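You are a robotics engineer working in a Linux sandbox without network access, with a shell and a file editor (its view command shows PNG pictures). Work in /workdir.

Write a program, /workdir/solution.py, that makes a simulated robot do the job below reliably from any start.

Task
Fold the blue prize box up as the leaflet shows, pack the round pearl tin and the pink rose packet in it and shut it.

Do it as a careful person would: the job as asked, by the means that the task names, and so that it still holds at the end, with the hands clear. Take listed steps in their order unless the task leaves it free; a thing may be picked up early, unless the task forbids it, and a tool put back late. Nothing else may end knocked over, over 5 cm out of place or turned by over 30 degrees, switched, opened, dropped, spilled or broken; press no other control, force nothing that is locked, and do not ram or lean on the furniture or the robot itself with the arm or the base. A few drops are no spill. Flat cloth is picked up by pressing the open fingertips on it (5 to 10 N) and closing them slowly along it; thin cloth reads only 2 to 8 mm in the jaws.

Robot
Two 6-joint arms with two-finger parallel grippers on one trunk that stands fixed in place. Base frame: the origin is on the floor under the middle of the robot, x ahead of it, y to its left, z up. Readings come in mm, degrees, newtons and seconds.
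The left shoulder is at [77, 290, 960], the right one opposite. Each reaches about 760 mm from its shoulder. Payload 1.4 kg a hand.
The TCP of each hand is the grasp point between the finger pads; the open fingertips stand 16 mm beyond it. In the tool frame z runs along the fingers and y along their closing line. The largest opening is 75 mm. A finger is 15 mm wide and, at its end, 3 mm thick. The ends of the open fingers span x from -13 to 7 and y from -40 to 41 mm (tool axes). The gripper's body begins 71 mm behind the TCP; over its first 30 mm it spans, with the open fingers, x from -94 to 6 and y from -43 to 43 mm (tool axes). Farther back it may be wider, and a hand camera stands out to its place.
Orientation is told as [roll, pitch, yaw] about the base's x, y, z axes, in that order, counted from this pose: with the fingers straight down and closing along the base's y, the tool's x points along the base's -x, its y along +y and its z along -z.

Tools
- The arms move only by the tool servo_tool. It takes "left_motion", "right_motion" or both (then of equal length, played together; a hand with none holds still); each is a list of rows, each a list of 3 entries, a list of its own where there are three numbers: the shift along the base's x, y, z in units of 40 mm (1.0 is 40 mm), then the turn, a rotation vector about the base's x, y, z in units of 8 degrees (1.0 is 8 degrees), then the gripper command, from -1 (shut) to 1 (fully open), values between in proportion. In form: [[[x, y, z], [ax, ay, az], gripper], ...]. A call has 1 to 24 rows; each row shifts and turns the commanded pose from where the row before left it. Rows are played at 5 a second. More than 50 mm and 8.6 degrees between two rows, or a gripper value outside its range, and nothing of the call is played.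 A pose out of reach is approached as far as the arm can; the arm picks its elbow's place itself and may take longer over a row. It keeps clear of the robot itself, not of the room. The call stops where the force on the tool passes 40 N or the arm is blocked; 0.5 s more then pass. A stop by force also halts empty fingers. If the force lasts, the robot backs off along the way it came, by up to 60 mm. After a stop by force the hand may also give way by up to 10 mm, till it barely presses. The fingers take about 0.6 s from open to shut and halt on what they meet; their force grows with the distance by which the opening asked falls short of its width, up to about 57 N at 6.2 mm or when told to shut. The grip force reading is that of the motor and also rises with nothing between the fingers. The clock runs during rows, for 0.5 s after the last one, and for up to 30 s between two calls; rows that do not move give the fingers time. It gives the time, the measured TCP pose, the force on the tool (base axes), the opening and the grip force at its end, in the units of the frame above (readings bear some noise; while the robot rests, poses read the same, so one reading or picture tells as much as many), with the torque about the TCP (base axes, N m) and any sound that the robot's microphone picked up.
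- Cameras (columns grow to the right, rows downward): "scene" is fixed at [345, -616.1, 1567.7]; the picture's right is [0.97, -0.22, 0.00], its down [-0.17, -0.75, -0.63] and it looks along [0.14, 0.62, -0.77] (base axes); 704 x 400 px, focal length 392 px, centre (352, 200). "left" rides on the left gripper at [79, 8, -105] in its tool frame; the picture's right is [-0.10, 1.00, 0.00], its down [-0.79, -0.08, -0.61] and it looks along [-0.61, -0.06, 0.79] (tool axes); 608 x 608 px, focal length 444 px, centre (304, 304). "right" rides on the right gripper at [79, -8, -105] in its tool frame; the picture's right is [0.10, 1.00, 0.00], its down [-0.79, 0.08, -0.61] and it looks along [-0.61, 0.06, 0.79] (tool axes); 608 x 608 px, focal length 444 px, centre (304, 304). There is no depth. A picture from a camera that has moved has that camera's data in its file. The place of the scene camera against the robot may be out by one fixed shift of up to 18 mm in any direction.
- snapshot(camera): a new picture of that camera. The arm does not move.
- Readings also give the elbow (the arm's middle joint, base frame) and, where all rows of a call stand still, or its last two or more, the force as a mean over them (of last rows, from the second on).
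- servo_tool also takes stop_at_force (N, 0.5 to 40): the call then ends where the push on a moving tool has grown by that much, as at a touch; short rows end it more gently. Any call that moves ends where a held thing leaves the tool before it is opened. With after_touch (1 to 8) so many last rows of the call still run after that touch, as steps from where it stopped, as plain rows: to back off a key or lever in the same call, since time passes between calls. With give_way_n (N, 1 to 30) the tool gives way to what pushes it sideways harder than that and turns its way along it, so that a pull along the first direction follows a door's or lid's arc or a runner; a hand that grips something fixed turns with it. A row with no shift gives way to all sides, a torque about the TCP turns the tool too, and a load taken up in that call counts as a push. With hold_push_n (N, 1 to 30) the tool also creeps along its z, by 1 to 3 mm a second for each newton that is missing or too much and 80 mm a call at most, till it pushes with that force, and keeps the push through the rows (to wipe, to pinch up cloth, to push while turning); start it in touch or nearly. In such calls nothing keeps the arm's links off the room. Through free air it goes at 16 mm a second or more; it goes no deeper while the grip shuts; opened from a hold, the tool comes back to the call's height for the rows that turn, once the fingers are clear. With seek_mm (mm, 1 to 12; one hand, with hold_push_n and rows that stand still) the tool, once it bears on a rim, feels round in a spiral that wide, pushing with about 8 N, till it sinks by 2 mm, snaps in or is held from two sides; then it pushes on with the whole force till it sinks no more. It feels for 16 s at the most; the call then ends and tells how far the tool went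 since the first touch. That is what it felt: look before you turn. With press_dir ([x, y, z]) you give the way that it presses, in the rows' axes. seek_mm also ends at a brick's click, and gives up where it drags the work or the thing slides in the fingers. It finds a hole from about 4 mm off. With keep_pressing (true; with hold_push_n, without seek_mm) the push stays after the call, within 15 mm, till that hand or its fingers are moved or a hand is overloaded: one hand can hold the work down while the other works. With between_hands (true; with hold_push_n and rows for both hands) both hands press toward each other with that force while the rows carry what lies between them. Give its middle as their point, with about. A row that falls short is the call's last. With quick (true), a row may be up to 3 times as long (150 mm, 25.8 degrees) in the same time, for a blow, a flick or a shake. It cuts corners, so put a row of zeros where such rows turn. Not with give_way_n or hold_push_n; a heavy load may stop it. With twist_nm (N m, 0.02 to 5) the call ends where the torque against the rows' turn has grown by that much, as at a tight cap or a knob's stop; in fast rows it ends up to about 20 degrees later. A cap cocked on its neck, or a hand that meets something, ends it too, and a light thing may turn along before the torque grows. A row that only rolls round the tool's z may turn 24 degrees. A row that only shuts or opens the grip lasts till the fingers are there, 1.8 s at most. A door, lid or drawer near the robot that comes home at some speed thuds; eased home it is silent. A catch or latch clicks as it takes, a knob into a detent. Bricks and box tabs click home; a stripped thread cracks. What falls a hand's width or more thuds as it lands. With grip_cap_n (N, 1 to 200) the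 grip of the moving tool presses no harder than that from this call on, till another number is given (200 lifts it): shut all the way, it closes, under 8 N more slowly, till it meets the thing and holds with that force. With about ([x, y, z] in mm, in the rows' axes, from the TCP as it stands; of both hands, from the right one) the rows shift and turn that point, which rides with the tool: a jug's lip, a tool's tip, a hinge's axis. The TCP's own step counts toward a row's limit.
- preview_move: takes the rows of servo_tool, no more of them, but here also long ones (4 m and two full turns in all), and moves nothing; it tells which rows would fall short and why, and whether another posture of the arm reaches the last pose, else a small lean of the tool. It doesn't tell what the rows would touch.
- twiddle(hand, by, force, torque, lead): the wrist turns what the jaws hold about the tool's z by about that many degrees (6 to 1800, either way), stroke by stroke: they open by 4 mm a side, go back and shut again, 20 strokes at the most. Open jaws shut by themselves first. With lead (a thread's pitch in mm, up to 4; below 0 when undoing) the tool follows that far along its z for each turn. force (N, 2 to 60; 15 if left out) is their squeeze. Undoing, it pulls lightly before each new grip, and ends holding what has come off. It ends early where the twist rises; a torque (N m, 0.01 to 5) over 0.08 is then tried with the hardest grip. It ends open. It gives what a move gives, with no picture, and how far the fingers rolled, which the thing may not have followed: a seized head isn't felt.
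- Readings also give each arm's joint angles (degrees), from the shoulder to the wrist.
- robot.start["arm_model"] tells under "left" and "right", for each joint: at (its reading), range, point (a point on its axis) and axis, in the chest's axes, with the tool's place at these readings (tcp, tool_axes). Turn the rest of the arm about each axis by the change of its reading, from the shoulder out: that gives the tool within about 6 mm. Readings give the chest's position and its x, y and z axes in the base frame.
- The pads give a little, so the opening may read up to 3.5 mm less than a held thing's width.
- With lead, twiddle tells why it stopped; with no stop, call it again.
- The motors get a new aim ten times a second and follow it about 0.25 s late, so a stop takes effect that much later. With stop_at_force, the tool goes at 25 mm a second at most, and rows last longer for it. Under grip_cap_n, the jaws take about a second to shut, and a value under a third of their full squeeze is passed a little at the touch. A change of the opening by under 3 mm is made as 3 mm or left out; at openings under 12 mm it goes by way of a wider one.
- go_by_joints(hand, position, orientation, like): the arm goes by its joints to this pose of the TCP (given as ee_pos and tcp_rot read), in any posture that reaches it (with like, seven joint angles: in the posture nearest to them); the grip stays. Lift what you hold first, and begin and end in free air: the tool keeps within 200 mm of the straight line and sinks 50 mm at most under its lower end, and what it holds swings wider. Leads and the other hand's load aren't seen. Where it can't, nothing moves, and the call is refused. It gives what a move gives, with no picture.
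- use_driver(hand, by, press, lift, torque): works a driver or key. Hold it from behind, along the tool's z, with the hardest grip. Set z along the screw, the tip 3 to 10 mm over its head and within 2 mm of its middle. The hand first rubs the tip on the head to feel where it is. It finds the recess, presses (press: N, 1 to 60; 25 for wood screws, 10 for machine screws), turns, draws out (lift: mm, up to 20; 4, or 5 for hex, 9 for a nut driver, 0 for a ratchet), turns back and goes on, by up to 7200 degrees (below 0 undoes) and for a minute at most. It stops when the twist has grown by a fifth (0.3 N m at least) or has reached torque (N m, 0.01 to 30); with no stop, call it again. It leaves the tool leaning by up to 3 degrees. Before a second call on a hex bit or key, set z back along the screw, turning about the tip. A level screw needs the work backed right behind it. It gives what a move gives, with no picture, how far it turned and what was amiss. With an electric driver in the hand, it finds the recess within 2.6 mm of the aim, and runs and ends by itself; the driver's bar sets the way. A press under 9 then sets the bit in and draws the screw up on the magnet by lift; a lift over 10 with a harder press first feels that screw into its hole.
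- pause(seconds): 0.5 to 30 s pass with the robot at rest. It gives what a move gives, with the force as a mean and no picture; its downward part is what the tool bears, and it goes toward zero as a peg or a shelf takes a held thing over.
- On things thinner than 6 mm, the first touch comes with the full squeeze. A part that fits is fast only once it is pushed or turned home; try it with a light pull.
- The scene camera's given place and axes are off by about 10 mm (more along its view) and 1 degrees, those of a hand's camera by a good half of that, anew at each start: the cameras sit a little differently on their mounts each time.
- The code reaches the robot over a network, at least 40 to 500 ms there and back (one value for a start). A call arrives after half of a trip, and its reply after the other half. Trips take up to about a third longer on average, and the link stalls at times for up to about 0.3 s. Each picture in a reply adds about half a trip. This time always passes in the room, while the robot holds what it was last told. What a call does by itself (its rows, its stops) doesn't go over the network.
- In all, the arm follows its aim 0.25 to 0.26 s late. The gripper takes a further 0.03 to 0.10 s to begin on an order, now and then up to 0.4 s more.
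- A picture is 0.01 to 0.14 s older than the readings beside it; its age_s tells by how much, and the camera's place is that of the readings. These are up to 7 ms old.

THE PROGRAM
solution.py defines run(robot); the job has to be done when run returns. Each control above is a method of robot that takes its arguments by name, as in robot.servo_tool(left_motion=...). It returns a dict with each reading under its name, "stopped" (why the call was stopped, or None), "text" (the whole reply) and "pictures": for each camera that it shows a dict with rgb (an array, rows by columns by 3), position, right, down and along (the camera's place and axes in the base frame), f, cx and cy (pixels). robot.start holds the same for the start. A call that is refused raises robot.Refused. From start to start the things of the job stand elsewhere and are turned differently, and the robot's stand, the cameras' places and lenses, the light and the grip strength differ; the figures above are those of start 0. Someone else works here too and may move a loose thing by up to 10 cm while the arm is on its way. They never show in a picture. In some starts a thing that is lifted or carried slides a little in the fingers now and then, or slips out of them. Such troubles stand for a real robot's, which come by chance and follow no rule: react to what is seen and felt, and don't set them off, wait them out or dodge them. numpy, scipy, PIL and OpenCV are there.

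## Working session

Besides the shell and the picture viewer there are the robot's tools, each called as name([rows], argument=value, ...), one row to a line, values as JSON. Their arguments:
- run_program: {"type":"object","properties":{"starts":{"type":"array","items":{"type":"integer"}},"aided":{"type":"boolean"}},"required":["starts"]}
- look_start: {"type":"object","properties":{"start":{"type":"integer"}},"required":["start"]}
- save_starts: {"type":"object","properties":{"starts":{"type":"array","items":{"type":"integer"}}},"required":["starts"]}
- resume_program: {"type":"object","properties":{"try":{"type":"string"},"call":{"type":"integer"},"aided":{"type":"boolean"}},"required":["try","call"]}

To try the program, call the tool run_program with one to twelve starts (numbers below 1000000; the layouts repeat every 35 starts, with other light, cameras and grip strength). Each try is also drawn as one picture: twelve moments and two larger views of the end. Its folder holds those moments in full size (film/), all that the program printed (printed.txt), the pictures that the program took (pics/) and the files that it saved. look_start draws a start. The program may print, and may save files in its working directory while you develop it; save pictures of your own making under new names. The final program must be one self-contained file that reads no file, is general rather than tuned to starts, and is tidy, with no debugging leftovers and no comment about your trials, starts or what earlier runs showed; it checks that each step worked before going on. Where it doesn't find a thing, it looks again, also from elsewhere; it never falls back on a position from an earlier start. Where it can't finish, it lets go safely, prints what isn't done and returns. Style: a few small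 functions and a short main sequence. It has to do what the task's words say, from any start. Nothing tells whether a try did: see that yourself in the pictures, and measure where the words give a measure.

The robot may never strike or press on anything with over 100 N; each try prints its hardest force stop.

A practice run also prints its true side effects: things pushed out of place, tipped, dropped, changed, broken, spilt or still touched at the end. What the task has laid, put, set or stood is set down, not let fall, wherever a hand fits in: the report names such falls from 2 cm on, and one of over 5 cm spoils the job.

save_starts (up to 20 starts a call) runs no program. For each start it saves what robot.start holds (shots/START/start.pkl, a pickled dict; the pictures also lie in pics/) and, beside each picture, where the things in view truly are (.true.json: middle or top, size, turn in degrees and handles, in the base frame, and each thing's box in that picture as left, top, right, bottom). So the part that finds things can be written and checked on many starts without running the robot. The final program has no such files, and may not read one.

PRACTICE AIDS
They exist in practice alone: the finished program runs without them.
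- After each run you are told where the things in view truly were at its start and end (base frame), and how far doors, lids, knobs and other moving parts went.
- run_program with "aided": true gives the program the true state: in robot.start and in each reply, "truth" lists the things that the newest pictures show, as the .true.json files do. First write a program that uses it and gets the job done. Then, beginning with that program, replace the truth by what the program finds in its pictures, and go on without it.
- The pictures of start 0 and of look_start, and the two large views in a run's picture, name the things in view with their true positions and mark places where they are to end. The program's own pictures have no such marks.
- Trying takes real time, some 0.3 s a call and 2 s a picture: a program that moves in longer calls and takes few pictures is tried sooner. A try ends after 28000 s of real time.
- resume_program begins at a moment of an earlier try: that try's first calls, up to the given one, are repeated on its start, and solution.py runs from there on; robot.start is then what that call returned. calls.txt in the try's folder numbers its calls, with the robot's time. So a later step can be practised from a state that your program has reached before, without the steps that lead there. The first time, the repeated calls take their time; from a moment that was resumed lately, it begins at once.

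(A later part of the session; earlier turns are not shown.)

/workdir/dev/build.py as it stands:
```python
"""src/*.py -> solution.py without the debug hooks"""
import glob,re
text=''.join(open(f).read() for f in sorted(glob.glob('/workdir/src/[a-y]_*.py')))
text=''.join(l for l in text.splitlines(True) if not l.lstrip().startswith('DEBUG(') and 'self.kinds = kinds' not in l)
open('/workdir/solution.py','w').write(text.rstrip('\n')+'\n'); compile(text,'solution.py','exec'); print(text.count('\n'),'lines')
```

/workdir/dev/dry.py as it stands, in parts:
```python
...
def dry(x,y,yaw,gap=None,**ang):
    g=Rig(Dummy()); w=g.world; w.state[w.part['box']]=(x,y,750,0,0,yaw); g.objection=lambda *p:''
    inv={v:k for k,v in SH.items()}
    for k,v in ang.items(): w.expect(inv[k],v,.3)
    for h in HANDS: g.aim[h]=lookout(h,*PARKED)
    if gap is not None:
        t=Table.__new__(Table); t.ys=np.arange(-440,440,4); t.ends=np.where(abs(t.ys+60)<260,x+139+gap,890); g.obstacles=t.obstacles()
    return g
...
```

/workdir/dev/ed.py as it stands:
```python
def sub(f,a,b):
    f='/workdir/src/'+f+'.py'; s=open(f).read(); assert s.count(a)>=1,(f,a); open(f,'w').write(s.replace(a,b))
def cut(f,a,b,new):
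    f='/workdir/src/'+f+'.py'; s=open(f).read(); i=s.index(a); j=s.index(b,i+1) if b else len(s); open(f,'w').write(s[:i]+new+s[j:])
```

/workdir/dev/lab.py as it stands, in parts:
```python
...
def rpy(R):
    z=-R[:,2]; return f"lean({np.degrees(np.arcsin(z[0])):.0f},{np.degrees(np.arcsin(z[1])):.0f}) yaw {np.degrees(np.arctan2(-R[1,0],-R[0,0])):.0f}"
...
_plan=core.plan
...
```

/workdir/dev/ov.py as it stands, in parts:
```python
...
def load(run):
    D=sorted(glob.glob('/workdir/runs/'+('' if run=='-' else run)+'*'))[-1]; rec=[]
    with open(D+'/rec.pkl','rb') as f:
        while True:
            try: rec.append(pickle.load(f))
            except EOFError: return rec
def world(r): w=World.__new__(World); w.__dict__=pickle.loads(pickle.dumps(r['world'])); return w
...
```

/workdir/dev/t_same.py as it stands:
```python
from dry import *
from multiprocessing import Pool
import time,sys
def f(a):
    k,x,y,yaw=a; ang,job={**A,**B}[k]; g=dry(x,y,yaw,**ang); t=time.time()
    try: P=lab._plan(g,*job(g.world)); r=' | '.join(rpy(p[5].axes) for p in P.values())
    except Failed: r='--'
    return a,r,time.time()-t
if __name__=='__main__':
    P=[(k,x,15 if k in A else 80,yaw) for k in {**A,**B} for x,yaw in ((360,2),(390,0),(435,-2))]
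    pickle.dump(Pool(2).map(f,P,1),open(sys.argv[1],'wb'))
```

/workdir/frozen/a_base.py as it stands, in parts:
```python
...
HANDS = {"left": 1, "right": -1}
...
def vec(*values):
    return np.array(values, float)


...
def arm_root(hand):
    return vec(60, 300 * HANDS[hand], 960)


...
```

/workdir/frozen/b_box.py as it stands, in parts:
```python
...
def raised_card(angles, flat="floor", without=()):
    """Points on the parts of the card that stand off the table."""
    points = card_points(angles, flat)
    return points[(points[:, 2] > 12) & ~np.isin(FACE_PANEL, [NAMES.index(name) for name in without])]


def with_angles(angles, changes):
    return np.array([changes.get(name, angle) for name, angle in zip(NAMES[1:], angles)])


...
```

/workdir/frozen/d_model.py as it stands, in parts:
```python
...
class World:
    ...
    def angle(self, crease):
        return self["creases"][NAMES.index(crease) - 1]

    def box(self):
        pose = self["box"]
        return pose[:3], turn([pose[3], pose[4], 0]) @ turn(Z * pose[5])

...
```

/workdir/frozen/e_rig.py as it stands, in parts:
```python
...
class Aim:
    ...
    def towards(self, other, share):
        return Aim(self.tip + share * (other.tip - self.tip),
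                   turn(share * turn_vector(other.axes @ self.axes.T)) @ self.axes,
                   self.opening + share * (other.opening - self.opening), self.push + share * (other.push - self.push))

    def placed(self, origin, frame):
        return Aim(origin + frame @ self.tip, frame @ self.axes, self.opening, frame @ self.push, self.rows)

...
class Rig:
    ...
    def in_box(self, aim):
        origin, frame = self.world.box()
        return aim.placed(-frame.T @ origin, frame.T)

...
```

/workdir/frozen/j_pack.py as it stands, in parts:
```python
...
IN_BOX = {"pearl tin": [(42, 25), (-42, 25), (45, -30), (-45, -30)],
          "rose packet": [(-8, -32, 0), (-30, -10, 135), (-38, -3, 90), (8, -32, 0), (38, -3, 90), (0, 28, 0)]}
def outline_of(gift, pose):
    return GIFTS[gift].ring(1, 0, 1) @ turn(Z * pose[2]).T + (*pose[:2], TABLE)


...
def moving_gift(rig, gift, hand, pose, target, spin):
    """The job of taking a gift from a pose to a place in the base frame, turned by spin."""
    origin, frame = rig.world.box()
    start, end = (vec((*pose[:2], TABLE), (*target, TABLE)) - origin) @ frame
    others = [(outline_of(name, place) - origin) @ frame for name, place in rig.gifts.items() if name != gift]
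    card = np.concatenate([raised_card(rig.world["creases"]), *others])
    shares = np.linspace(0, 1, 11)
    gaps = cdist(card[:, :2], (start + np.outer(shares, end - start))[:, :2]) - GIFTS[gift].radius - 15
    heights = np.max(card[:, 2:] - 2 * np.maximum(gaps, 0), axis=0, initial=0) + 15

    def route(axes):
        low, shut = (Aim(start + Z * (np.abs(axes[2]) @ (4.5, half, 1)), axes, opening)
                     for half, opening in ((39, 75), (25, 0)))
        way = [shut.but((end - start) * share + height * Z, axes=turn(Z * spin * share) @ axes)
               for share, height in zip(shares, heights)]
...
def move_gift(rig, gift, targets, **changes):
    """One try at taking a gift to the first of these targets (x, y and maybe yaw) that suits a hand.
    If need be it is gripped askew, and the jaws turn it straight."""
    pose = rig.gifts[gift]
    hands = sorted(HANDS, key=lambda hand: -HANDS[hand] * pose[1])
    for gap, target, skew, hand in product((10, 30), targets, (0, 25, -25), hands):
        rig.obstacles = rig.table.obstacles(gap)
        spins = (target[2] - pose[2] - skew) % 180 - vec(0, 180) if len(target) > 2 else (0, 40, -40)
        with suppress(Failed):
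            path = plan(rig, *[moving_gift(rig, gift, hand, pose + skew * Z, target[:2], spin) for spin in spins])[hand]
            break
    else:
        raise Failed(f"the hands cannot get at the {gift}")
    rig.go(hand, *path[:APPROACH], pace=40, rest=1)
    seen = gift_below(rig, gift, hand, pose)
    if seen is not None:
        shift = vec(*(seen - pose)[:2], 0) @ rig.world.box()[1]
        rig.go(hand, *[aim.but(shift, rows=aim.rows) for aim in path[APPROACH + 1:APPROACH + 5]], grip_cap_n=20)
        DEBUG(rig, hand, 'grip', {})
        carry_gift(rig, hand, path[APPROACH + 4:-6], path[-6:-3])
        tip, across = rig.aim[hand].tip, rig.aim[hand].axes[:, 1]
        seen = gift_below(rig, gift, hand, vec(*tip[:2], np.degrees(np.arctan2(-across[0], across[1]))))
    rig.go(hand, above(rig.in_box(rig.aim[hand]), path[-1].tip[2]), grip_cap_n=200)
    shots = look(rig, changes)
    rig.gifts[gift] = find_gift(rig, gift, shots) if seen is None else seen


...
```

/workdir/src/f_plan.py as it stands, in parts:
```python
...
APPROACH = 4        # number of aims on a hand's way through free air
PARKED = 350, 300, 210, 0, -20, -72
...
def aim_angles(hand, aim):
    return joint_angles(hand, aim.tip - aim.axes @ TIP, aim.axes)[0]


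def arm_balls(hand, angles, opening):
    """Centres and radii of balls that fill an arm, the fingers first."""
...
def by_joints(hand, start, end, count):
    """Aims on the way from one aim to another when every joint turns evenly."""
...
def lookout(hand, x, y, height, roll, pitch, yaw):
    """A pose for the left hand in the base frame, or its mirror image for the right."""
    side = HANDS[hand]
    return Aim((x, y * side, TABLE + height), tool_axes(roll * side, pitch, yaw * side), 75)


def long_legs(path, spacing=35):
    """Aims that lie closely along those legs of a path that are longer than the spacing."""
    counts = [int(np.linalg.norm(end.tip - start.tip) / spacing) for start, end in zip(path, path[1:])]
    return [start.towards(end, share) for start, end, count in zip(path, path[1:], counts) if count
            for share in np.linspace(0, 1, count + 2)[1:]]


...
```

```bash
cd /workdir/dev; python - <<'EOF'
from ed import *
sub('f_plan','''    """Aims that lie closely along those legs of a path that are longer than the spacing."""
    counts = [int(np.linalg.norm(end.tip - start.tip) / spacing) for start, end in zip(path, path[1:])]
    return [start.towards(end, share) for start, end, count in zip(path, path[1:], counts) if count
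            for share in np.linspace(0, 1, count + 2)[1:]]
''','''    """Aims that lie closely along a path's longer legs through the air."""
    legs = [(start, end, int(np.linalg.norm(end.tip - start.tip) / spacing)) for start, end in zip(path, path[1:])]
    return [start.towards(end, share) for start, end, count in legs if count and not end.push.any()
            for share in np.linspace(0, 1, count + 2)[1:]]
''')
EOF
cat > t_gift.py <<'EOF'
from dry import *
from multiprocessing import Pool
import sys,time
def f(a):
    gift,x,pose,back=a; t0=time.time()
    g=dry(x,80,0,**dict(WINGS,back=back,lid=12,flap=69)); g.place=vec(x,80,0)
    g.gifts={'pearl tin':vec(x+42,105,0),'rose packet':vec(500,-400,0)}; pose=g.gifts[gift]=vec(*pose)
    targets=[(vec(x,80,0)+vec(*s,0)[:3])[:len(s)] for s in IN_BOX[gift]]
    others=np.concatenate([outline_of(n,p) for n,p in g.gifts.items() if n!=gift]); targets=[t for t in targets if cdist(outline_of(gift,(*t,0)),others).min()>9]
    for target,skew,hand in product(targets,(0,25,-25),sorted(HANDS,key=lambda h:-HANDS[h]*pose[1])):
        spins=(target[2]-pose[2]-skew)%180-vec(0,180) if len(target)>2 else (0,40,-40)
        try: path=lab._plan(g,*[moving_gift(g,gift,hand,pose+skew*Z,target[:2],s) for s in spins])[hand]; break
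        except Failed: pass
    else: return a,None,'none',time.time()-t0
    t0=time.time()-t0
    o,fr=g.world.box(); tree=cKDTree(raised_card(g.world['creases'])@fr.T+o); way=path[APPROACH+4:-2]; m=[]
    way=way+[g.in_box(s) for s in by_joints(hand,way[-1].placed(o,fr),lookout(hand,*PARKED),4)]+path[:APPROACH+2]
    for i,(p,q) in enumerate(zip(way,way[1:])):
        for t in np.linspace(0,1,7)[1:]:
            s=p.towards(q,t).placed(o,fr); Bl=arm_balls(hand,aim_angles(hand,s),s.opening); d=tree.query(Bl[:,:3])[0]-Bl[:,3]; m.append((round(d.min()),i,int(d.argmin())//7))
    return a,min(m),f'{target[:2]-(x,80)} {skew} {rpy(way[0].axes)}',t0
if __name__=='__main__':
    r=np.random.default_rng(1); P=[]
    while len(P)<150:
        gift='rose packet' if len(P)<110 else 'pearl tin'; side=-1 if r.random()<.75 else 1
        p=(int(r.uniform(370,680)),side*int(r.uniform(250,530)),int(r.uniform(0,180)))
        if np.linalg.norm(p[:2]-arm_root('left' if side>0 else 'right')[:2])<610: P.append((gift,int(r.choice((360,390,435))),p,int(r.choice((42,47,50)))))
    pickle.dump(Pool(2).map(f,P,1),open(sys.argv[1],'wb'))
EOF
cat > t_cmp.py <<'EOF'
import pickle,sys,numpy as np
O,N=[pickle.load(open(f'/tmp/{n}.pkl','rb')) for n in sys.argv[1:3]]
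for R in (O,N): print('none',sum(r[1] is None for r in R),'<0',sum(r[1] is not None and r[1][0]<0 for r in R),'<5',sum(r[1] is not None and r[1][0]<5 for r in R),'time',np.mean([r[3] for r in R]).round(1),np.max([r[3] for r in R]).round(1))
for o,n in zip(O,N):
    if n[1] is None or o[1] is None or min(o[1][0],n[1][0])<5: print(o[0],o[1],o[2],'->',n[1],n[2] if n[2]!=o[2] else 'same')
EOF
SRC=/workdir/old1/src_109 python t_gift.py /tmp/g0.pkl; python t_gift.py /tmp/g1.pkl; python t_cmp.py g0 g1
```

```text
none 0 <0 16 <5 37 time 0.8 8.3
none 0 <0 0 <5 25 time 1.7 17.0
('rose packet', 360, (664, -290, 170), 42) (3, 4, 10) [ -8. -32.] 0 lean(-35,6) yaw -10 -> (3, 4, 10) same
('rose packet', 360, (626, -364, 98), 42) (-9, 4, 10) [ -8. -32.] 0 lean(-16,21) yaw -82 -> (5, 17, 3) [ -8. -32.] 0 lean(-15,10) yaw -82
('rose packet', 390, (528, -460, 26), 50) (4, 17, 0) [ -8. -32.] 0 lean(-21,-10) yaw 26 -> (4, 17, 0) same
('rose packet', 360, (635, -491, 157), 47) (4, 17, 0) [ -8. -32.] 0 lean(-33,13) yaw -23 -> (4, 17, 0) same
('rose packet', 390, (372, -430, 129), 50) (4, 16, 3) [ -8. -32.] 0 lean(-13,5) yaw -51 -> (4, 16, 3) same
('rose packet', 360, (630, -453, 65), 47) (2, 17, 0) [ -8. -32.] 0 lean(-26,-25) yaw 65 -> (2, 17, 0) same
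('rose packet', 390, (526, -254, 88), 50) (4, 17, 0) [ -8. -32.] 0 lean(-1,-24) yaw 88 -> (4, 17, 0) same
('rose packet', 435, (619, -426, 65), 50) (1, 5, 10) [ -8. -32.] 25 lean(-13,35) yaw -90 -> (5, 16, 3) [ -8. -32.] 25 lean(-13,23) yaw -90
('rose packet', 390, (393, -519, 97), 50) (4, 16, 3) [ -8. -32.] 0 lean(-8,11) yaw -83 -> (4, 16, 3) same
('rose packet', 390, (559, -259, 33), 50) (4, 17, 0) [ -8. -32.] 0 lean(-20,-13) yaw 33 -> (4, 17, 0) same
('rose packet', 435, (429, -400, 81), 50) (3, 4, 10) [ -8. -32.] 0 lean(-3,25) yaw -99 -> (7, 16, 3) [ -8. -32.] 0 lean(3,-25) yaw 81
('rose packet', 435, (558, -259, 77), 50) (3, 17, 0) [ -8. -32.] 0 lean(-8,-35) yaw 77 -> (3, 17, 0) same
('rose packet', 390, (410, -358, 61), 50) (4, 16, 3) [ -8. -32.] 0 lean(0,-14) yaw 61 -> (4, 16, 3) same
('rose packet', 390, (663, -347, 135), 42) (0, 4, 10) [ -8. -32.] 0 lean(-30,19) yaw -45 -> (6, 13, 3) [ -8. -32.] 0 lean(-34,14) yaw -45
('rose packet', 390, (506, -427, 68), 50) (4, 17, 0) [ -8. -32.] 0 lean(-9,-22) yaw 68 -> (4, 17, 0) same
('rose packet', 390, (537, -362, 63), 50) (4, 17, 0) [ -8. -32.] 0 lean(-11,-21) yaw 63 -> (4, 17, 0) same
('rose packet', 390, (653, -294, 136), 42) (-14, 4, 10) [ -8. -32.] 0 lean(-30,19) yaw -44 -> (9, 17, 3) [ -8. -32.] 0 lean(-26,7) yaw -44
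('rose packet', 390, (619, -325, 112), 50) (2, 16, 3) [ -8. -32.] 0 lean(-21,16) yaw -68 -> (2, 16, 3) same
('rose packet', 390, (471, -514, 173), 50) (4, 16, 3) [ -8. -32.] 0 lean(-13,-5) yaw -7 -> (4, 16, 3) same
('rose packet', 360, (658, -315, 130), 47) (-12, 5, 10) [ -8. -32.] 0 lean(-28,22) yaw -50 -> (7, 16, 3) [ -8. -32.] 0 lean(-25,9) yaw -50
('pearl tin', 435, (624, -344, 124), 42) (-12, 8, 10) [42. 25.] 0 lean(-33,-14) yaw 36 -> (2, 12, 10) [42. 25.] 0 lean(-35,10) yaw -4
('pearl tin', 435, (489, -316, 6), 50) (3, 9, 10) [-42.  25.] 0 lean(-14,-20) yaw 38 -> (3, 9, 10) same
('pearl tin', 390, (484, -407, 163), 50) (1, 12, 10) [42. 25.] 0 lean(-38,-4) yaw -14 -> (1, 12, 10) same
('pearl tin', 360, (629, -311, 107), 47) (-11, 8, 10) [42. 25.] 0 lean(-27,-4) yaw 39 -> (2, 8, 10) [42. 25.] 0 lean(-36,8) yaw -1
('pearl tin', 390, (549, -477, 39), 47) (-11, 9, 10) [42. 25.] 0 lean(-38,1) yaw 20 -> (2, 12, 10) [42. 25.] 0 lean(-38,-1) yaw -20
('pearl tin', 435, (549, -354, 21), 47) (-9, 8, 10) [42. 25.] 0 lean(-9,-34) yaw 74 -> (1, 12, 10) [42. 25.] 0 lean(-21,-30) yaw 34
('pearl tin', 360, (404, -372, 145), 42) (-5, 8, 10) [42. 25.] 0 lean(-17,-17) yaw 28 -> (5, 8, 10) [42. 25.] 0 lean(-25,-2) yaw -12
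('pearl tin', 435, (666, -351, 52), 50) (-9, 8, 10) [42. 25.] 0 lean(-36,-10) yaw -5 -> (1, 17, 0) [-42.  25.] 0 lean(-36,-4) yaw -5
('pearl tin', 360, (519, -350, 97), 47) (-10, 9, 10) [42. 25.] 0 lean(-13,-21) yaw 74 -> (3, 8, 10) [42. 25.] 0 lean(-24,-4) yaw -6
('pearl tin', 435, (504, -498, 150), 50) (-10, 9, 8) [-42.  25.] 0 lean(-10,-10) yaw -104 -> (7, 17, 0) [-42.  25.] 0 lean(-21,-13) yaw 16
('pearl tin', 360, (596, -370, 50), 47) (-14, 9, 10) [42. 25.] 0 lean(-24,-7) yaw 33 -> (8, 8, 10) [42. 25.] 0 lean(-25,-4) yaw -7
('pearl tin', 390, (637, -290, 155), 47) (-12, 8, 10) [42. 25.] 0 lean(-31,-17) yaw 41 -> (1, 8, 10) [42. 25.] 0 lean(-36,6) yaw 1
('pearl tin', 390, (476, -528, 172), 42) (-12, 9, 10) [42. 25.] 0 lean(-35,-7) yaw 11 -> (13, 13, 2) [42. 25.] 0 lean(-20,-17) yaw 11
('pearl tin', 360, (593, -259, 6), 42) (-12, 8, 10) [42. 25.] 0 lean(-22,-11) yaw 44 -> (9, 13, 2) [42. 25.] 0 lean(-23,-9) yaw 4
('pearl tin', 390, (637, -359, 128), 50) (-7, 8, 10) [42. 25.] 0 lean(-36,3) yaw -6 -> (2, 12, 10) [42. 25.] 0 lean(-36,-4) yaw -6
('pearl tin', 360, (404, -402, 112), 47) (2, 8, 10) [42. 25.] 0 lean(-19,-16) yaw 23 -> (10, 13, 5) [42. 25.] 0 lean(-25,-0) yaw -17
('pearl tin', 360, (454, 436, 166), 42) (4, 13, 0) [42. 25.] 0 lean(-0,-0) yaw -61 -> (4, 13, 0) same
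```

```bash
cd /workdir/dev; python - <<'EOF'
from ed import *
sub('j_pack','''    card = np.concatenate([raised_card(rig.world["creases"]), *others])
''','''    lids = [with_angles(rig.world["creases"], {"back": rig.world.angle("back") + doubt}) for doubt in (-3, 0, 3)]
    card = np.concatenate([*map(raised_card, lids), *others])
''')
EOF
timeout 560 python t_gift.py /tmp/g2.pkl; python t_cmp.py g1 g2 | head -2;  python - <<'EOF'
import pickle
for n in ('g1','g2'):
    R=pickle.load(open(f'/tmp/{n}.pkl','rb')); print(n,sorted(r[1][0] for r in R if r[1] and r[1][2]>5), [r[0] for r in R if r[1] is None])
O,N=[pickle.load(open(f'/tmp/{n}.pkl','rb')) for n in ('g0','g2')]
print('target changed',[(o[0],n[2]) for o,n in zip(O,N) if o[2].split(']')[0]!=n[2].split(']')[0]])
EOF
```

```text
none 0 <0 0 <5 25 time 1.7 17.0
none 0 <0 0 <5 10 time 2.0 16.8
g1 [1, 1, 1, 2, 2, 2, 2, 3, 3, 3, 5, 7, 8] []
g2 [0, 1, 1, 2, 2, 2, 3, 4, 9, 11] []
target changed [(('pearl tin', 435, (624, -344, 124), 42), '[-42.  25.] 0 lean(-26,7) yaw -44'), (('pearl tin', 435, (666, -351, 52), 50), '[-42.  25.] 0 lean(-36,-4) yaw -5'), (('pearl tin', 390, (476, -528, 172), 42), '[-42.  25.] 0 lean(-22,-11) yaw 11')]
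```

```bash
cd /workdir/dev; python - <<'EOF'
from ed import *
sub('j_pack','else (0, 40, -40)','else (0, 40, -40, 80, -80)')
sub('f_plan','spacing=35','spacing=28')
EOF
timeout 400 python t_gift.py /tmp/g3.pkl; python t_cmp.py g2 g3 | head -2;  python - <<'EOF'
import pickle
R=pickle.load(open(f'/tmp/g3.pkl','rb'))
for r in R:
    if r[1] is None or r[1][0]<5: print(r)
EOF
timeout 170 python t_same.py /tmp/new.pkl; python - <<'EOF'
import pickle
O,N=[pickle.load(open(f'/tmp/{n}.pkl','rb')) for n in ('old','new')]
print(len(O),sum(o[2] for o in O),sum(o[2] for o in N))
for o,n in zip(O,N):
    if o[1]!=n[1]: print(o[0],o[1],'->',n[1])
EOF
```

```text
none 0 <0 0 <5 10 time 2.0 16.8
none 0 <0 0 <5 10 time 2.3 21.4
(('rose packet', 360, (630, -453, 65), 47), (4, 17, 0), '[ -8. -32.] 0 lean(-26,-25) yaw 65', 0.7662582397460938)
(('pearl tin', 390, (484, -407, 163), 50), (1, 12, 10), '[42. 25.] 0 lean(-38,-4) yaw -14', 2.767059326171875)
(('pearl tin', 390, (605, -294, 35), 42), (4, 12, 10), '[42. 25.] 0 lean(-36,7) yaw 1', 2.594517469406128)
(('pearl tin', 360, (629, -311, 107), 47), (0, 12, 10), '[42. 25.] 0 lean(-35,-12) yaw -1', 2.7240664958953857)
(('pearl tin', 390, (549, -477, 39), 47), (2, 12, 10), '[42. 25.] 0 lean(-38,-1) yaw -20', 3.0011789798736572)
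(('pearl tin', 435, (549, -354, 21), 47), (1, 12, 10), '[42. 25.] 0 lean(-21,-30) yaw 34', 2.512735366821289)
(('pearl tin', 435, (666, -351, 52), 50), (3, 17, 0), '[-42.  25.] 0 lean(-36,-4) yaw -5', 18.64578127861023)
(('pearl tin', 390, (637, -290, 155), 47), (3, 12, 10), '[42. 25.] 0 lean(-35,12) yaw 1', 2.199105978012085)
(('pearl tin', 390, (484, -333, 69), 42), (3, 13, 2), '[-42.  25.] 0 lean(-19,-14) yaw 36', 16.806522369384766)
(('pearl tin', 390, (637, -359, 128), 50), (2, 12, 10), '[42. 25.] 0 lean(-36,-4) yaw -6', 2.3038783073425293)
66 171.59818410873413 167.52465867996216
```

```bash
cd /workdir/dev; python - <<'EOF'
import pickle
O,N=[pickle.load(open(f'/tmp/{n}.pkl','rb')) for n in ('g2','g3')]
for o,n in zip(O,N):
    if o[0][0]=='pearl tin' and o[1]!=n[1]: print(o[0][1:],o[1],o[2],'->',n[1],n[2])
EOF
```

```text
(390, (484, -333, 69), 42) (2, 12, 10) [42. 25.] 0 lean(-30,19) yaw -44 -> (3, 13, 2) [-42.  25.] 0 lean(-19,-14) yaw 36
```

```bash
cd /workdir/dev; python - <<'EOF'
from ed import *
sub('j_pack','else (0, 40, -40, 80, -80)','else (0, 40, -40)')
EOF
cd ..; python dev/build.py; cp solution.py old1/solution_110.py; rm -rf old1/src_110; cp -r src old1/src_110; awk 'length>120' solution.py | wc -l; diff old1/solution_109.py solution.py; python -c "import solution"; md5sum solution.py
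```

```text
1870 lines
0
835a836,842
> def long_legs(path, spacing=28):
>     """Aims that lie closely along a path's longer legs through the air."""
>     legs = [(start, end, int(np.linalg.norm(end.tip - start.tip) / spacing)) for start, end in zip(path, path[1:])]
>     return [start.towards(end, share) for start, end, count in legs if count and not end.push.any()
>             for share in np.linspace(0, 1, count + 2)[1:]]
> 
> 
839c846
<     aims = [aim.placed(*box) for aim in path[:2:-2] + path[2::-1] + [above(path[0])]]
---
>     aims = [aim.placed(*box) for aim in path[:2:-2] + path[2::-1] + long_legs(path) + [above(path[0])]]
1580c1587,1588
<     card = np.concatenate([raised_card(rig.world["creases"]), *others])
---
>     lids = [with_angles(rig.world["creases"], {"back": rig.world.angle("back") + doubt}) for doubt in (-3, 0, 3)]
>     card = np.concatenate([*map(raised_card, lids), *others])
b9cb0c8ce21e815de6b8de9b9f7d5a36  solution.py
```

run_program(starts=[149,150,151,152,153,154,155,156,157,158,169,183])

```text
start 149: the program ran to its end; ended at 817 s after 430 calls; force stops 0; side effects: none; picture: runs/110_start149/film.png
truly, at the start (base frame, mm): blue prize box middle [413.0, 5.0, 751.0], turned 28.0 degrees; round pearl tin middle [596.0, 328.0, 760.0], turned -4.0 degrees; blue prize box inside top [412.0, 6.0, 753.0], turned 28.0 degrees; pink rose packet middle [465.0, -373.0, 760.0], turned -134.0 degrees; blue prize box left front ear middle [360.0, -144.0, 751.0], turned to -0.0 degrees (shut 90.0, open 0.0); blue prize box left side middle [310.0, -48.0, 751.0], turned to 0.0 degrees (shut 90.0, open 0.0); blue prize box wall top middle [474.0, -113.0, 751.0], turned to -0.0 degrees (shut 90.0, open 0.0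); blue prize box inner wall middle [487.0, -137.0, 751.0], turned to -0.0 degrees (shut 90.0, open 0.0); blue prize box front wall middle [462.0, -89.0, 751.0], turned to -0.0 degrees (shut 90.0, open 0.0); blue prize box lid middle [317.0, 188.0, 751.0], turned to -0.0 degrees (shut 90.0, open 0.0); blue prize box back wall middle [364.0, 99.0, 751.0], turned to -0.0 degrees (shut 90.0, open 0.0); blue prize box left lid wing middle [223.0, 142.0, 751.0], turned to 0.0 degrees (shut 90.0, open 0.0); blue prize box left back ear middle [262.0, 45.0, 751.0], turned to 0.0 degrees (shut 90.0, open 0.0); blue prize box lid flap middle [273.0, 273.0, 751.0], turned to 0.0 degrees (shut 90.0, open 0.0); blue prize box right lid wing middle [410.0, 239.0, 751.0], turned to 0.0 degrees (shut 90.0, open 0.0); blue prize box right back ear middle [467.0, 152.0, 751.0], turned to 0.0 degrees (shut 90.0, open 0.0)
truly, at the end (base frame, mm): blue prize box middle [389.0, -89.0, 751.0], turned 3.0 degrees; blue prize box inside top [389.0, -87.0, 753.0], turned 3.0 degrees; blue prize box wall top middle [394.0, -167.0, 800.0], turned to 79.4 degrees (shut 90.0, open 0.0); blue prize box front wall middle [394.0, -171.0, 776.0], turned to 89.5 degrees (shut 90.0, open 0.0); blue prize box inner wall middle [394.0, -164.0, 777.0], turned to 99.6 degrees (shut 90.0, open 0.0); blue prize box lid flap middle [393.0, -159.0, 776.0], turned to 85.9 degrees (shut 90.0, open 0.0); blue prize box lid middle [389.0, -82.0, 798.0], turned to 93.8 degrees (shut 90.0, open 0.0); blue prize box left lid wing middle [305.0, -89.0, 779.0], turned to 97.6 degrees (shut 90.0, open 0.0); blue prize box left side middle [298.0, -94.0, 776.0], turned to 89.4 degrees (shut 90.0, open 0.0); blue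 prize box right side middle [481.0, -84.0, 776.0], turned to 89.4 degrees (shut 90.0, open 0.0); blue prize box back wall middle [385.0, -7.0, 776.0], turned to 87.5 degrees (shut 90.0, open 0.0)
truly, parts that move: blue prize box left front ear turns from 90 (shut) to 0 (open) degrees: -0 at the start, -12.1 to 150.9 on the way, 89.6 at the end; blue prize box left side turns from 90 (shut) to 0 (open) degrees: 0 at the start, 0 to 140.4 on the way, 89.4 at the end; blue prize box wall top turns from 90 (shut) to 0 (open) degrees: -0 at the start, -0 to 96.4 on the way, 79.4 at the end; blue prize box inner wall turns from 90 (shut) to 0 (open) degrees: -0 at the start, -0 to 108.3 on the way, 99.6 at the end; blue prize box front wall turns from 90 (shut) to 0 (open) degrees: -0 at the start, -0 to 90.7 on the way, 89.5 at the end; blue prize box lid turns from 90 (shut) to 0 (open) degrees: -0 at the start, -0.8 to 93.8 on the way, 93.8 at the end; blue prize box back wall turns from 90 (shut) to 0 (open) degrees: -0 at the start, -1.2 to 90.5 on the way, 87.5 at the end; blue prize box left lid wing turns from 90 (shut) to 0 (open) degrees: 0 at the start, 0 to 167.5 on the way, 97.6 at the end

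start 150: the program ran to its end; ended at 829 s after 455 calls; force stops 0; side effects: none; picture: runs/110_start150/film.png
truly, at the start (base frame, mm): blue prize box middle [405.0, -90.0, 751.0], turned -179.0 degrees; round pearl tin middle [398.0, 238.0, 760.0], turned -131.0 degrees; blue prize box inside top [405.0, -92.0, 753.0], turned -179.0 degrees; pink rose packet middle [374.0, -522.0, 760.0], turned -18.0 degrees; blue prize box right front ear middle [288.0, 16.0, 751.0], turned to -0.0 degrees (shut 90.0, open 0.0); blue prize box right back ear middle [290.0, -197.0, 751.0], turned to 0.0 degrees (shut 90.0, open 0.0); blue prize box right lid wing middle [302.0, -301.0, 751.0], turned to 0.0 degrees (shut 90.0, open 0.0); blue prize box back wall middle [406.0, -196.0, 751.0], turned to -0.0 degrees (shut 90.0, open 0.0); blue prize box lid middle [407.0, -296.0, 751.0], turned to 0.0 degrees (shut 90.0, open 0.0); blue prize box wall top middle [403.0, 43.0, 751.0], turned to -0.0 degrees (shut 90.0, open 0.0); blue prize box inner wall middle [403.0, 70.0, 751.0], turned to 0.0 degrees (shut 90.0, open 0.0); blue prize box front wall middle [403.0, 16.0, 751.0], turned to -0.0 degrees (shut 90.0, open 0.0); blue prize box right side middle [289.0, -91.0, 751.0], turned to 0.0 degrees (shut 90.0, open 0.0); blue prize box lid flap middle [408.0, -392.0, 751.0], turned to 0.0 degrees (shut 90.0, open 0.0); blue prize box left lid wing middle [512.0, -298.0, 751.0], turned to 0.0 degrees (shut 90.0, open 0.0); blue prize box left back ear middle [521.0, -194.0, 751.0], turned to 0.0 degrees (shut 90.0, open 0.0)
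truly, at the end (base frame, mm): blue prize box middle [391.0, 81.0, 751.0], turned 180.0 degrees; blue prize box wall top middle [392.0, 160.0, 800.0], turned to 80.5 degrees (shut 90.0, open 0.0); blue prize box front wall middle [392.0, 163.0, 776.0], turned to 89.5 degrees (shut 90.0, open 0.0); blue prize box lid flap middle [392.0, 151.0, 780.0], turned to 87.2 degrees (shut 90.0, open 0.0); blue prize box inner wall middle [392.0, 156.0, 777.0], turned to 98.5 degrees (shut 90.0, open 0.0); blue prize box lid middle [391.0, 74.0, 800.0], turned to 92.4 degrees (shut 90.0, open 0.0); blue prize box right lid wing middle [306.0, 78.0, 781.0], turned to 94.2 degrees (shut 90.0, open 0.0); blue prize box right side middle [299.0, 82.0, 776.0], turned to 89.2 degrees (shut 90.0, open 0.0); blue prize box left side middle [483.0, 81.0, 776.0], turned to 89.2 degrees (shut 90.0, open 0.0); blue prize box back wall middle [391.0, -1.0, 776.0], turned to 87.4 degrees (shut 90.0, open 0.0); box leaflet middle [663.0, -21.0, 883.0], turned -93.0 degrees
truly, parts that move: blue prize box right front ear turns from 90 (shut) to 0 (open) degrees: -0 at the start, -11.3 to 143 on the way, 89.6 at the end; blue prize box right back ear turns from 90 (shut) to 0 (open) degrees: 0 at the start, -11.3 to 150.4 on the way, 89.6 at the end; blue prize box right lid wing turns from 90 (shut) to 0 (open) degrees: 0 at the start, 0 to 162.4 on the way, 94.2 at the end; blue prize box back wall turns from 90 (shut) to 0 (open) degrees: -0 at the start, -1.3 to 90.5 on the way, 87.4 at the end; blue prize box lid turns from 90 (shut) to 0 (open) degrees: 0 at the start, -0.8 to 92.4 on the way, 92.4 at the end; blue prize box wall top turns from 90 (shut) to 0 (open) degrees: -0 at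 the start, -0 to 98.3 on the way, 80.5 at the end; blue prize box inner wall turns from 90 (shut) to 0 (open) degrees: 0 at the start, 0 to 101 on the way, 98.5 at the end; blue prize box front wall turns from 90 (shut) to 0 (open) degrees: -0 at the start, -0.1 to 90.6 on the way, 89.5 at the end

start 151: the program ran to its end; ended at 873 s after 455 calls; force stops 0; side effects: none; picture: runs/110_start151/film.png
truly, at the start (base frame, mm): blue prize box middle [502.0, -171.0, 751.0], turned 174.0 degrees; round pearl tin middle [447.0, 175.0, 760.0], turned -38.0 degrees; blue prize box inside top [501.0, -172.0, 753.0], turned 174.0 degrees; pink rose packet middle [619.0, -505.0, 760.0], turned 9.0 degrees; blue prize box right lid wing middle [373.0, -367.0, 751.0], turned to 0.0 degrees (shut 90.0, open 0.0); blue prize box lid flap middle [468.0, -471.0, 751.0], turned to 0.0 degrees (shut 90.0, open 0.0); blue prize box right back ear middle [375.0, -262.0, 751.0], turned to 0.0 degrees (shut 90.0, open 0.0); blue prize box lid middle [478.0, -376.0, 751.0], turned to 0.0 degrees (shut 90.0, open 0.0); blue prize box back wall middle [490.0, -276.0, 751.0], turned to -0.0 degrees (shut 90.0, open 0.0)
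truly, at the end (base frame, mm): blue prize box middle [432.0, 63.0, 751.0], turned 180.0 degrees; blue prize box wall top middle [433.0, 142.0, 800.0], turned to 80.4 degrees (shut 90.0, open 0.0); blue prize box right front ear middle [370.0, 142.0, 776.0], turned to 89.6 degrees (shut 90.0, open 0.0); blue prize box front wall middle [433.0, 145.0, 776.0], turned to 89.5 degrees (shut 90.0, open 0.0); blue prize box inner wall middle [433.0, 138.0, 777.0], turned to 98.6 degrees (shut 90.0, open 0.0); blue prize box lid flap middle [433.0, 134.0, 780.0], turned to 87.2 degrees (shut 90.0, open 0.0); blue prize box right lid wing middle [346.0, 60.0, 781.0], turned to 92.7 degrees (shut 90.0, open 0.0); blue prize box right side middle [341.0, 64.0, 776.0], turned to 89.2 degrees (shut 90.0, open 0.0); blue prize box lid middle [432.0, 56.0, 800.0], turned to 92.4 degrees (shut 90.0, open 0.0); blue prize box left side middle [524.0, 63.0, 776.0], turned to 89.2 degrees (shut 90.0, open 0.0); blue prize box right back ear middle [367.0, -15.0, 776.0], turned to 89.6 degrees (shut 90.0, open 0.0); blue prize box back wall middle [432.0, -19.0, 776.0], turned to 87.4 degrees (shut 90.0, open 0.0)
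truly, parts that move: blue prize box right lid wing turns from 90 (shut) to 0 (open) degrees: 0 at the start, -1.2 to 158.6 on the way, 92.7 at the end; blue prize box lid flap turns from 90 (shut) to 0 (open) degrees: 0 at the start, 0 to 121.3 on the way, 87.2 at the end; blue prize box right back ear turns from 90 (shut) to 0 (open) degrees: 0 at the start, -0.6 to 151.3 on the way, 89.6 at the end; blue prize box lid turns from 90 (shut) to 0 (open) degrees: 0 at the start, -0.8 to 92.4 on the way, 92.4 at the end; blue prize box back wall turns from 90 (shut) to 0 (open) degrees: -0 at the start, -1.3 to 90.5 on the way, 87.4 at the end; blue prize box left lid wing turns from 90 (shut) to 0 (open) degrees: 0 at the start, 0 to 168 on the way, 98 at the end; blue prize box right front ear turns from 90 (shut) to 0 (open) degrees: -0 at the start, -8.2 to 152.2 on the way, 89.6 at the end; blue prize box left back ear turns from 90 (shut) to 0 (open) degrees: 0 at the start, -9 to 150.4 on the way, 89.5 at the end

start 152: the program ran to its end; ended at 941 s after 425 calls; force stops 0; side effects: none; picture: runs/110_start152/film.png
truly, at the start (base frame, mm): blue prize box middle [505.0, -108.0, 751.0], turned -15.0 degrees; round pearl tin middle [565.0, 336.0, 760.0], turned 26.0 degrees; blue prize box inside top [505.0, -107.0, 753.0], turned -15.0 degrees; pink rose packet middle [591.0, -391.0, 760.0], turned 118.0 degrees; blue prize box inner wall middle [464.0, -263.0, 751.0], turned to 0.0 degrees (shut 90.0, open 0.0); blue prize box left front ear middle [366.0, -183.0, 751.0], turned to -0.0 degrees (shut 90.0, open 0.0); blue prize box wall top middle [471.0, -237.0, 751.0], turned to -0.0 degrees (shut 90.0, open 0.0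); blue prize box left lid wing middle [456.0, 121.0, 751.0], turned to 0.0 degrees (shut 90.0, open 0.0); blue prize box front wall middle [478.0, -211.0, 751.0], turned to -0.0 degrees (shut 90.0, open 0.0); blue prize box lid flap middle [582.0, 184.0, 751.0], turned to 0.0 degrees (shut 90.0, open 0.0)
truly, at the end (base frame, mm): blue prize box middle [440.0, -79.0, 751.0], turned -2.0 degrees; blue prize box inside top [440.0, -77.0, 753.0], turned -2.0 degrees; blue prize box wall top middle [437.0, -157.0, 800.0], turned to 80.2 degrees (shut 90.0, open 0.0); blue prize box front wall middle [437.0, -160.0, 776.0], turned to 89.5 degrees (shut 90.0, open 0.0); blue prize box inner wall middle [437.0, -153.0, 777.0], turned to 98.8 degrees (shut 90.0, open 0.0); blue prize box left side middle [348.0, -75.0, 776.0], turned to 89.5 degrees (shut 90.0, open 0.0); blue prize box lid middle [440.0, -72.0, 797.0], turned to 94.1 degrees (shut 90.0, open 0.0); blue prize box left lid wing middle [354.0, -71.0, 779.0], turned to 93.3 degrees (shut 90.0, open 0.0); blue prize box right side middle [532.0, -82.0, 776.0], turned to 89.5 degrees (shut 90.0, open 0.0); blue prize box left back ear middle [378.0, 2.0, 776.0], turned to 89.4 degrees (shut 90.0, open 0.0); blue prize box back wall middle [443.0, 4.0, 776.0], turned to 87.5 degrees (shut 90.0, open 0.0)
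truly, parts that move: blue prize box inner wall turns from 90 (shut) to 0 (open) degrees: 0 at the start, 0 to 106.1 on the way, 98.8 at the end; blue prize box left front ear turns from 90 (shut) to 0 (open) degrees: -0 at the start, -11.6 to 157.9 on the way, 89.6 at the end; blue prize box wall top turns from 90 (shut) to 0 (open) degrees: -0 at the start, -0 to 98.1 on the way, 80.2 at the end; blue prize box left lid wing turns from 90 (shut) to 0 (open) degrees: 0 at the start, -3.8 to 158.9 on the way, 93.3 at the end; blue prize box front wall turns from 90 (shut) to 0 (open) degrees: -0 at the start, -0 to 90.7 on the way, 89.5 at the end; blue prize box lid flap turns from 90 (shut) to 0 (open) degrees: 0 at the start, 0 to 120.1 on the way, 85.6 at the end; blue prize box left side turns from 90 (shut) to 0 (open) degrees: 0 at the start, -1.5 to 140.1 on the way, 89.5 at the end; blue prize box right front ear turns from 90 (shut) to 0 (open) degrees: -0 at the start, -10.6 to 151 on the way, 89.6 at the end

start 153: the program ran to its end; ended at 848 s after 424 calls; force stops 0; side effects: none; picture: runs/110_start153/film.png
truly, at the start (base frame, mm): blue prize box middle [426.0, 100.0, 751.0], turned 173.0 degrees; round pearl tin middle [486.0, 336.0, 760.0], turned 73.0 degrees; blue prize box inside top [426.0, 98.0, 753.0], turned 173.0 degrees; pink rose packet middle [449.0, -298.0, 760.0], turned 44.0 degrees; blue prize box right lid wing middle [295.0, -94.0, 751.0], turned to 0.0 degrees (shut 90.0, open 0.0); blue prize box right back ear middle [298.0, 10.0, 751.0], turned to 0.0 degrees (shut 90.0, open 0.0); blue prize box lid middle [400.0, -104.0, 751.0], turned to 0.0 degrees (shut 90.0, open 0.0); blue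 prize box lid flap middle [388.0, -200.0, 751.0], turned to 0.0 degrees (shut 90.0, open 0.0); blue prize box back wall middle [413.0, -5.0, 751.0], turned to -0.0 degrees (shut 90.0, open 0.0); blue prize box right side middle [311.0, 115.0, 751.0], turned to 0.0 degrees (shut 90.0, open 0.0); blue prize box left lid wing middle [504.0, -121.0, 751.0], turned to 0.0 degrees (shut 90.0, open 0.0); blue prize box left back ear middle [527.0, -19.0, 751.0], turned to 0.0 degrees (shut 90.0, open 0.0); blue prize box right front ear middle [325.0, 221.0, 751.0], turned to -0.0 degrees (shut 90.0, open 0.0); blue prize box inner wall middle [446.0, 259.0, 751.0], turned to 0.0 degrees (shut 90.0, open 0.0); blue prize box wall top middle [443.0, 232.0, 751.0], turned to -0.0 degrees (shut 90.0, open 0.0); blue prize box left side middle [541.0, 86.0, 751.0], turned to 0.0 degrees (shut 90.0, open 0.0)
truly, at the end (base frame, mm): blue prize box middle [380.0, 92.0, 751.0], turned -179.0 degrees; blue prize box wall top middle [379.0, 170.0, 800.0], turned to 81.0 degrees (shut 90.0, open 0.0); blue prize box front wall middle [379.0, 174.0, 776.0], turned to 89.5 degrees (shut 90.0, open 0.0); blue prize box inner wall middle [379.0, 167.0, 777.0], turned to 98.0 degrees (shut 90.0, open 0.0); blue prize box lid middle [380.0, 85.0, 797.0], turned to 94.6 degrees (shut 90.0, open 0.0); blue prize box right side middle [288.0, 90.0, 776.0], turned to 89.6 degrees (shut 90.0, open 0.0); blue prize box right lid wing middle [294.0, 86.0, 778.0], turned to 92.6 degrees (shut 90.0, open 0.0); blue prize box left lid wing middle [464.0, 89.0, 778.0], turned to 101.0 degrees (shut 90.0, open 0.0); blue prize box left side middle [472.0, 94.0, 776.0], turned to 89.6 degrees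 (shut 90.0, open 0.0); blue prize box back wall middle [382.0, 9.0, 776.0], turned to 87.6 degrees (shut 90.0, open 0.0); cotton craft rag middle [628.0, -622.0, 951.0], its own corners [[742.0, -512.0, 951.0], [524.0, -506.0, 951.0], [518.0, -726.0, 951.0], [736.0, -732.0, 951.0]], 100% lying open
truly, parts that move: blue prize box right lid wing turns from 90 (shut) to 0 (open) degrees: 0 at the start, 0 to 157 on the way, 92.6 at the end; blue prize box right back ear turns from 90 (shut) to 0 (open) degrees: 0 at the start, -12.5 to 148.1 on the way, 89.6 at the end; blue prize box lid turns from 90 (shut) to 0 (open) degrees: 0 at the start, -0.6 to 94.6 on the way, 94.6 at the end; blue prize box lid flap turns from 90 (shut) to 0 (open) degrees: 0 at the start, 0 to 125.5 on the way, 85.2 at the end; blue prize box back wall turns from 90 (shut) to 0 (open) degrees: -0 at the start, -1.4 to 90.5 on the way, 87.6 at the end; blue prize box right side turns from 90 (shut) to 0 (open) degrees: 0 at the start, -0.7 to 140.6 on the way, 89.6 at the end; blue prize box left lid wing turns from 90 (shut) to 0 (open) degrees: 0 at the start, 0 to 172 on the way, 101 at the end; blue prize box left back ear turns from 90 (shut) to 0 (open) degrees: 0 at the start, -10.7 to 150.6 on the way, 89.7 at the end

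start 154: the program ran to its end; ended at 911 s after 406 calls; force stops 1, the hardest at 40 N; side effects: none; picture: runs/110_start154/film.png
truly, at the start (base frame, mm): blue prize box middle [479.0, 1.0, 751.0], turned -163.0 degrees; round pearl tin middle [628.0, 170.0, 760.0], turned 159.0 degrees; blue prize box inside top [480.0, -1.0, 753.0], turned -163.0 degrees; pink rose packet middle [505.0, -481.0, 760.0], turned -101.0 degrees; blue prize box right back ear middle [399.0, -133.0, 751.0], turned to 0.0 degrees (shut 90.0, open 0.0); blue prize box right lid wing middle [439.0, -230.0, 751.0], turned to 0.0 degrees (shut 90.0, open 0.0); blue prize box right side middle [368.0, -33.0, 751.0], turned to 0.0 degrees (shut 90.0, open 0.0); blue prize box back wall middle [510.0, -100.0, 751.0], turned to -0.0 degrees (shut 90.0, open 0.0); blue prize box right front ear middle [337.0, 70.0, 751.0], turned to -0.0 degrees (shut 90.0, open 0.0); blue prize box lid middle [539.0, -196.0, 751.0], turned to 0.0 degrees (shut 90.0, open 0.0); blue prize box inner wall middle [433.0, 154.0, 751.0], turned to 0.0 degrees (shut 90.0, open 0.0); blue prize box lid flap middle [567.0, -288.0, 751.0], turned to 0.0 degrees (shut 90.0, open 0.0); blue prize box wall top middle [440.0, 128.0, 751.0], turned to -0.0 degrees (shut 90.0, open 0.0); blue prize box front wall middle [448.0, 102.0, 751.0], turned to -0.0 degrees (shut 90.0, open 0.0); blue prize box left back ear middle [620.0, -66.0, 751.0], turned to 0.0 degrees (shut 90.0, open 0.0); blue prize box left lid wing middle [641.0, -169.0, 751.0], turned to 0.0 degrees (shut 90.0, open 0.0)
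truly, at the end (base frame, mm): blue prize box middle [383.0, 90.0, 751.0], turned -175.0 degrees; blue prize box wall top middle [377.0, 168.0, 800.0], turned to 81.5 degrees (shut 90.0, open 0.0); blue prize box front wall middle [377.0, 171.0, 776.0], turned to 89.5 degrees (shut 90.0, open 0.0); blue prize box inner wall middle [377.0, 164.0, 777.0], turned to 97.6 degrees (shut 90.0, open 0.0); blue prize box lid middle [384.0, 83.0, 797.0], turned to 94.3 degrees (shut 90.0, open 0.0); blue prize box right side middle [292.0, 82.0, 776.0], turned to 90.0 degrees (shut 90.0, open 0.0); blue prize box right lid wing middle [297.0, 78.0, 778.0], turned to 90.4 degrees (shut 90.0, open 0.0); blue prize box left side middle [475.0, 97.0, 776.0], turned to 89.5 degrees (shut 90.0, open 0.0); blue prize box back wall middle [390.0, 7.0, 776.0], turned to 87.5 degrees (shut 90.0, open 0.0)
truly, parts that move: blue prize box right back ear turns from 90 (shut) to 0 (open) degrees: 0 at the start, -13.8 to 152.2 on the way, 89.4 at the end; blue prize box right lid wing turns from 90 (shut) to 0 (open) degrees: 0 at the start, 0 to 153.4 on the way, 90.4 at the end; blue prize box right side turns from 90 (shut) to 0 (open) degrees: 0 at the start, -1.6 to 141.1 on the way, 90 at the end; blue prize box back wall turns from 90 (shut) to 0 (open) degrees: -0 at the start, -1.3 to 90.5 on the way, 87.5 at the end; blue prize box right front ear turns from 90 (shut) to 0 (open) degrees: -0 at the start, -13.8 to 148.9 on the way, 89.6 at the end; blue prize box lid turns from 90 (shut) to 0 (open) degrees: 0 at the start, -0.8 to 94.4 on the way, 94.3 at the end; blue prize box inner wall turns from 90 (shut) to 0 (open) degrees: 0 at the start, 0 to 104.3 on the way, 97.6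 at the end; blue prize box lid flap turns from 90 (shut) to 0 (open) degrees: 0 at the start, 0 to 121.8 on the way, 85.4 at the end

start 155: the program ran to its end; ended at 783 s after 430 calls; force stops 0; side effects: none; picture: runs/110_start155/film.png
truly, at the start (base frame, mm): blue prize box middle [461.0, -76.0, 751.0], turned -175.0 degrees; round pearl tin middle [360.0, 229.0, 760.0], turned 10.0 degrees; blue prize box inside top [461.0, -78.0, 753.0], turned -175.0 degrees; pink rose packet middle [588.0, -475.0, 760.0], turned -86.0 degrees; blue prize box right back ear middle [355.0, -191.0, 751.0], turned to 0.0 degrees (shut 90.0, open 0.0); blue prize box right lid wing middle [375.0, -294.0, 751.0], turned to 0.0 degrees (shut 90.0, open 0.0); blue prize box back wall middle [470.0, -181.0, 751.0], turned to -0.0 degrees (shut 90.0, open 0.0); blue prize box lid middle [479.0, -281.0, 751.0], turned to 0.0 degrees (shut 90.0, open 0.0); blue prize box right side middle [346.0, -86.0, 751.0], turned to 0.0 degrees (shut 90.0, open 0.0); blue prize box right front ear middle [337.0, 21.0, 751.0], turned to -0.0 degrees (shut 90.0, open 0.0); blue prize box lid flap middle [488.0, -377.0, 751.0], turned to 0.0 degrees (shut 90.0, open 0.0); blue prize box inner wall middle [447.0, 84.0, 751.0], turned to 0.0 degrees (shut 90.0, open 0.0); blue prize box wall top middle [449.0, 57.0, 751.0], turned to -0.0 degrees (shut 90.0, open 0.0); blue prize box front wall middle [452.0, 30.0, 751.0], turned to -0.0 degrees (shut 90.0, open 0.0); blue prize box left lid wing middle [585.0, -275.0, 751.0], turned to 0.0 degrees (shut 90.0, open 0.0); blue prize box left back ear middle [585.0, -170.0, 751.0], turned to 0.0 degrees (shut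 90.0, open 0.0)
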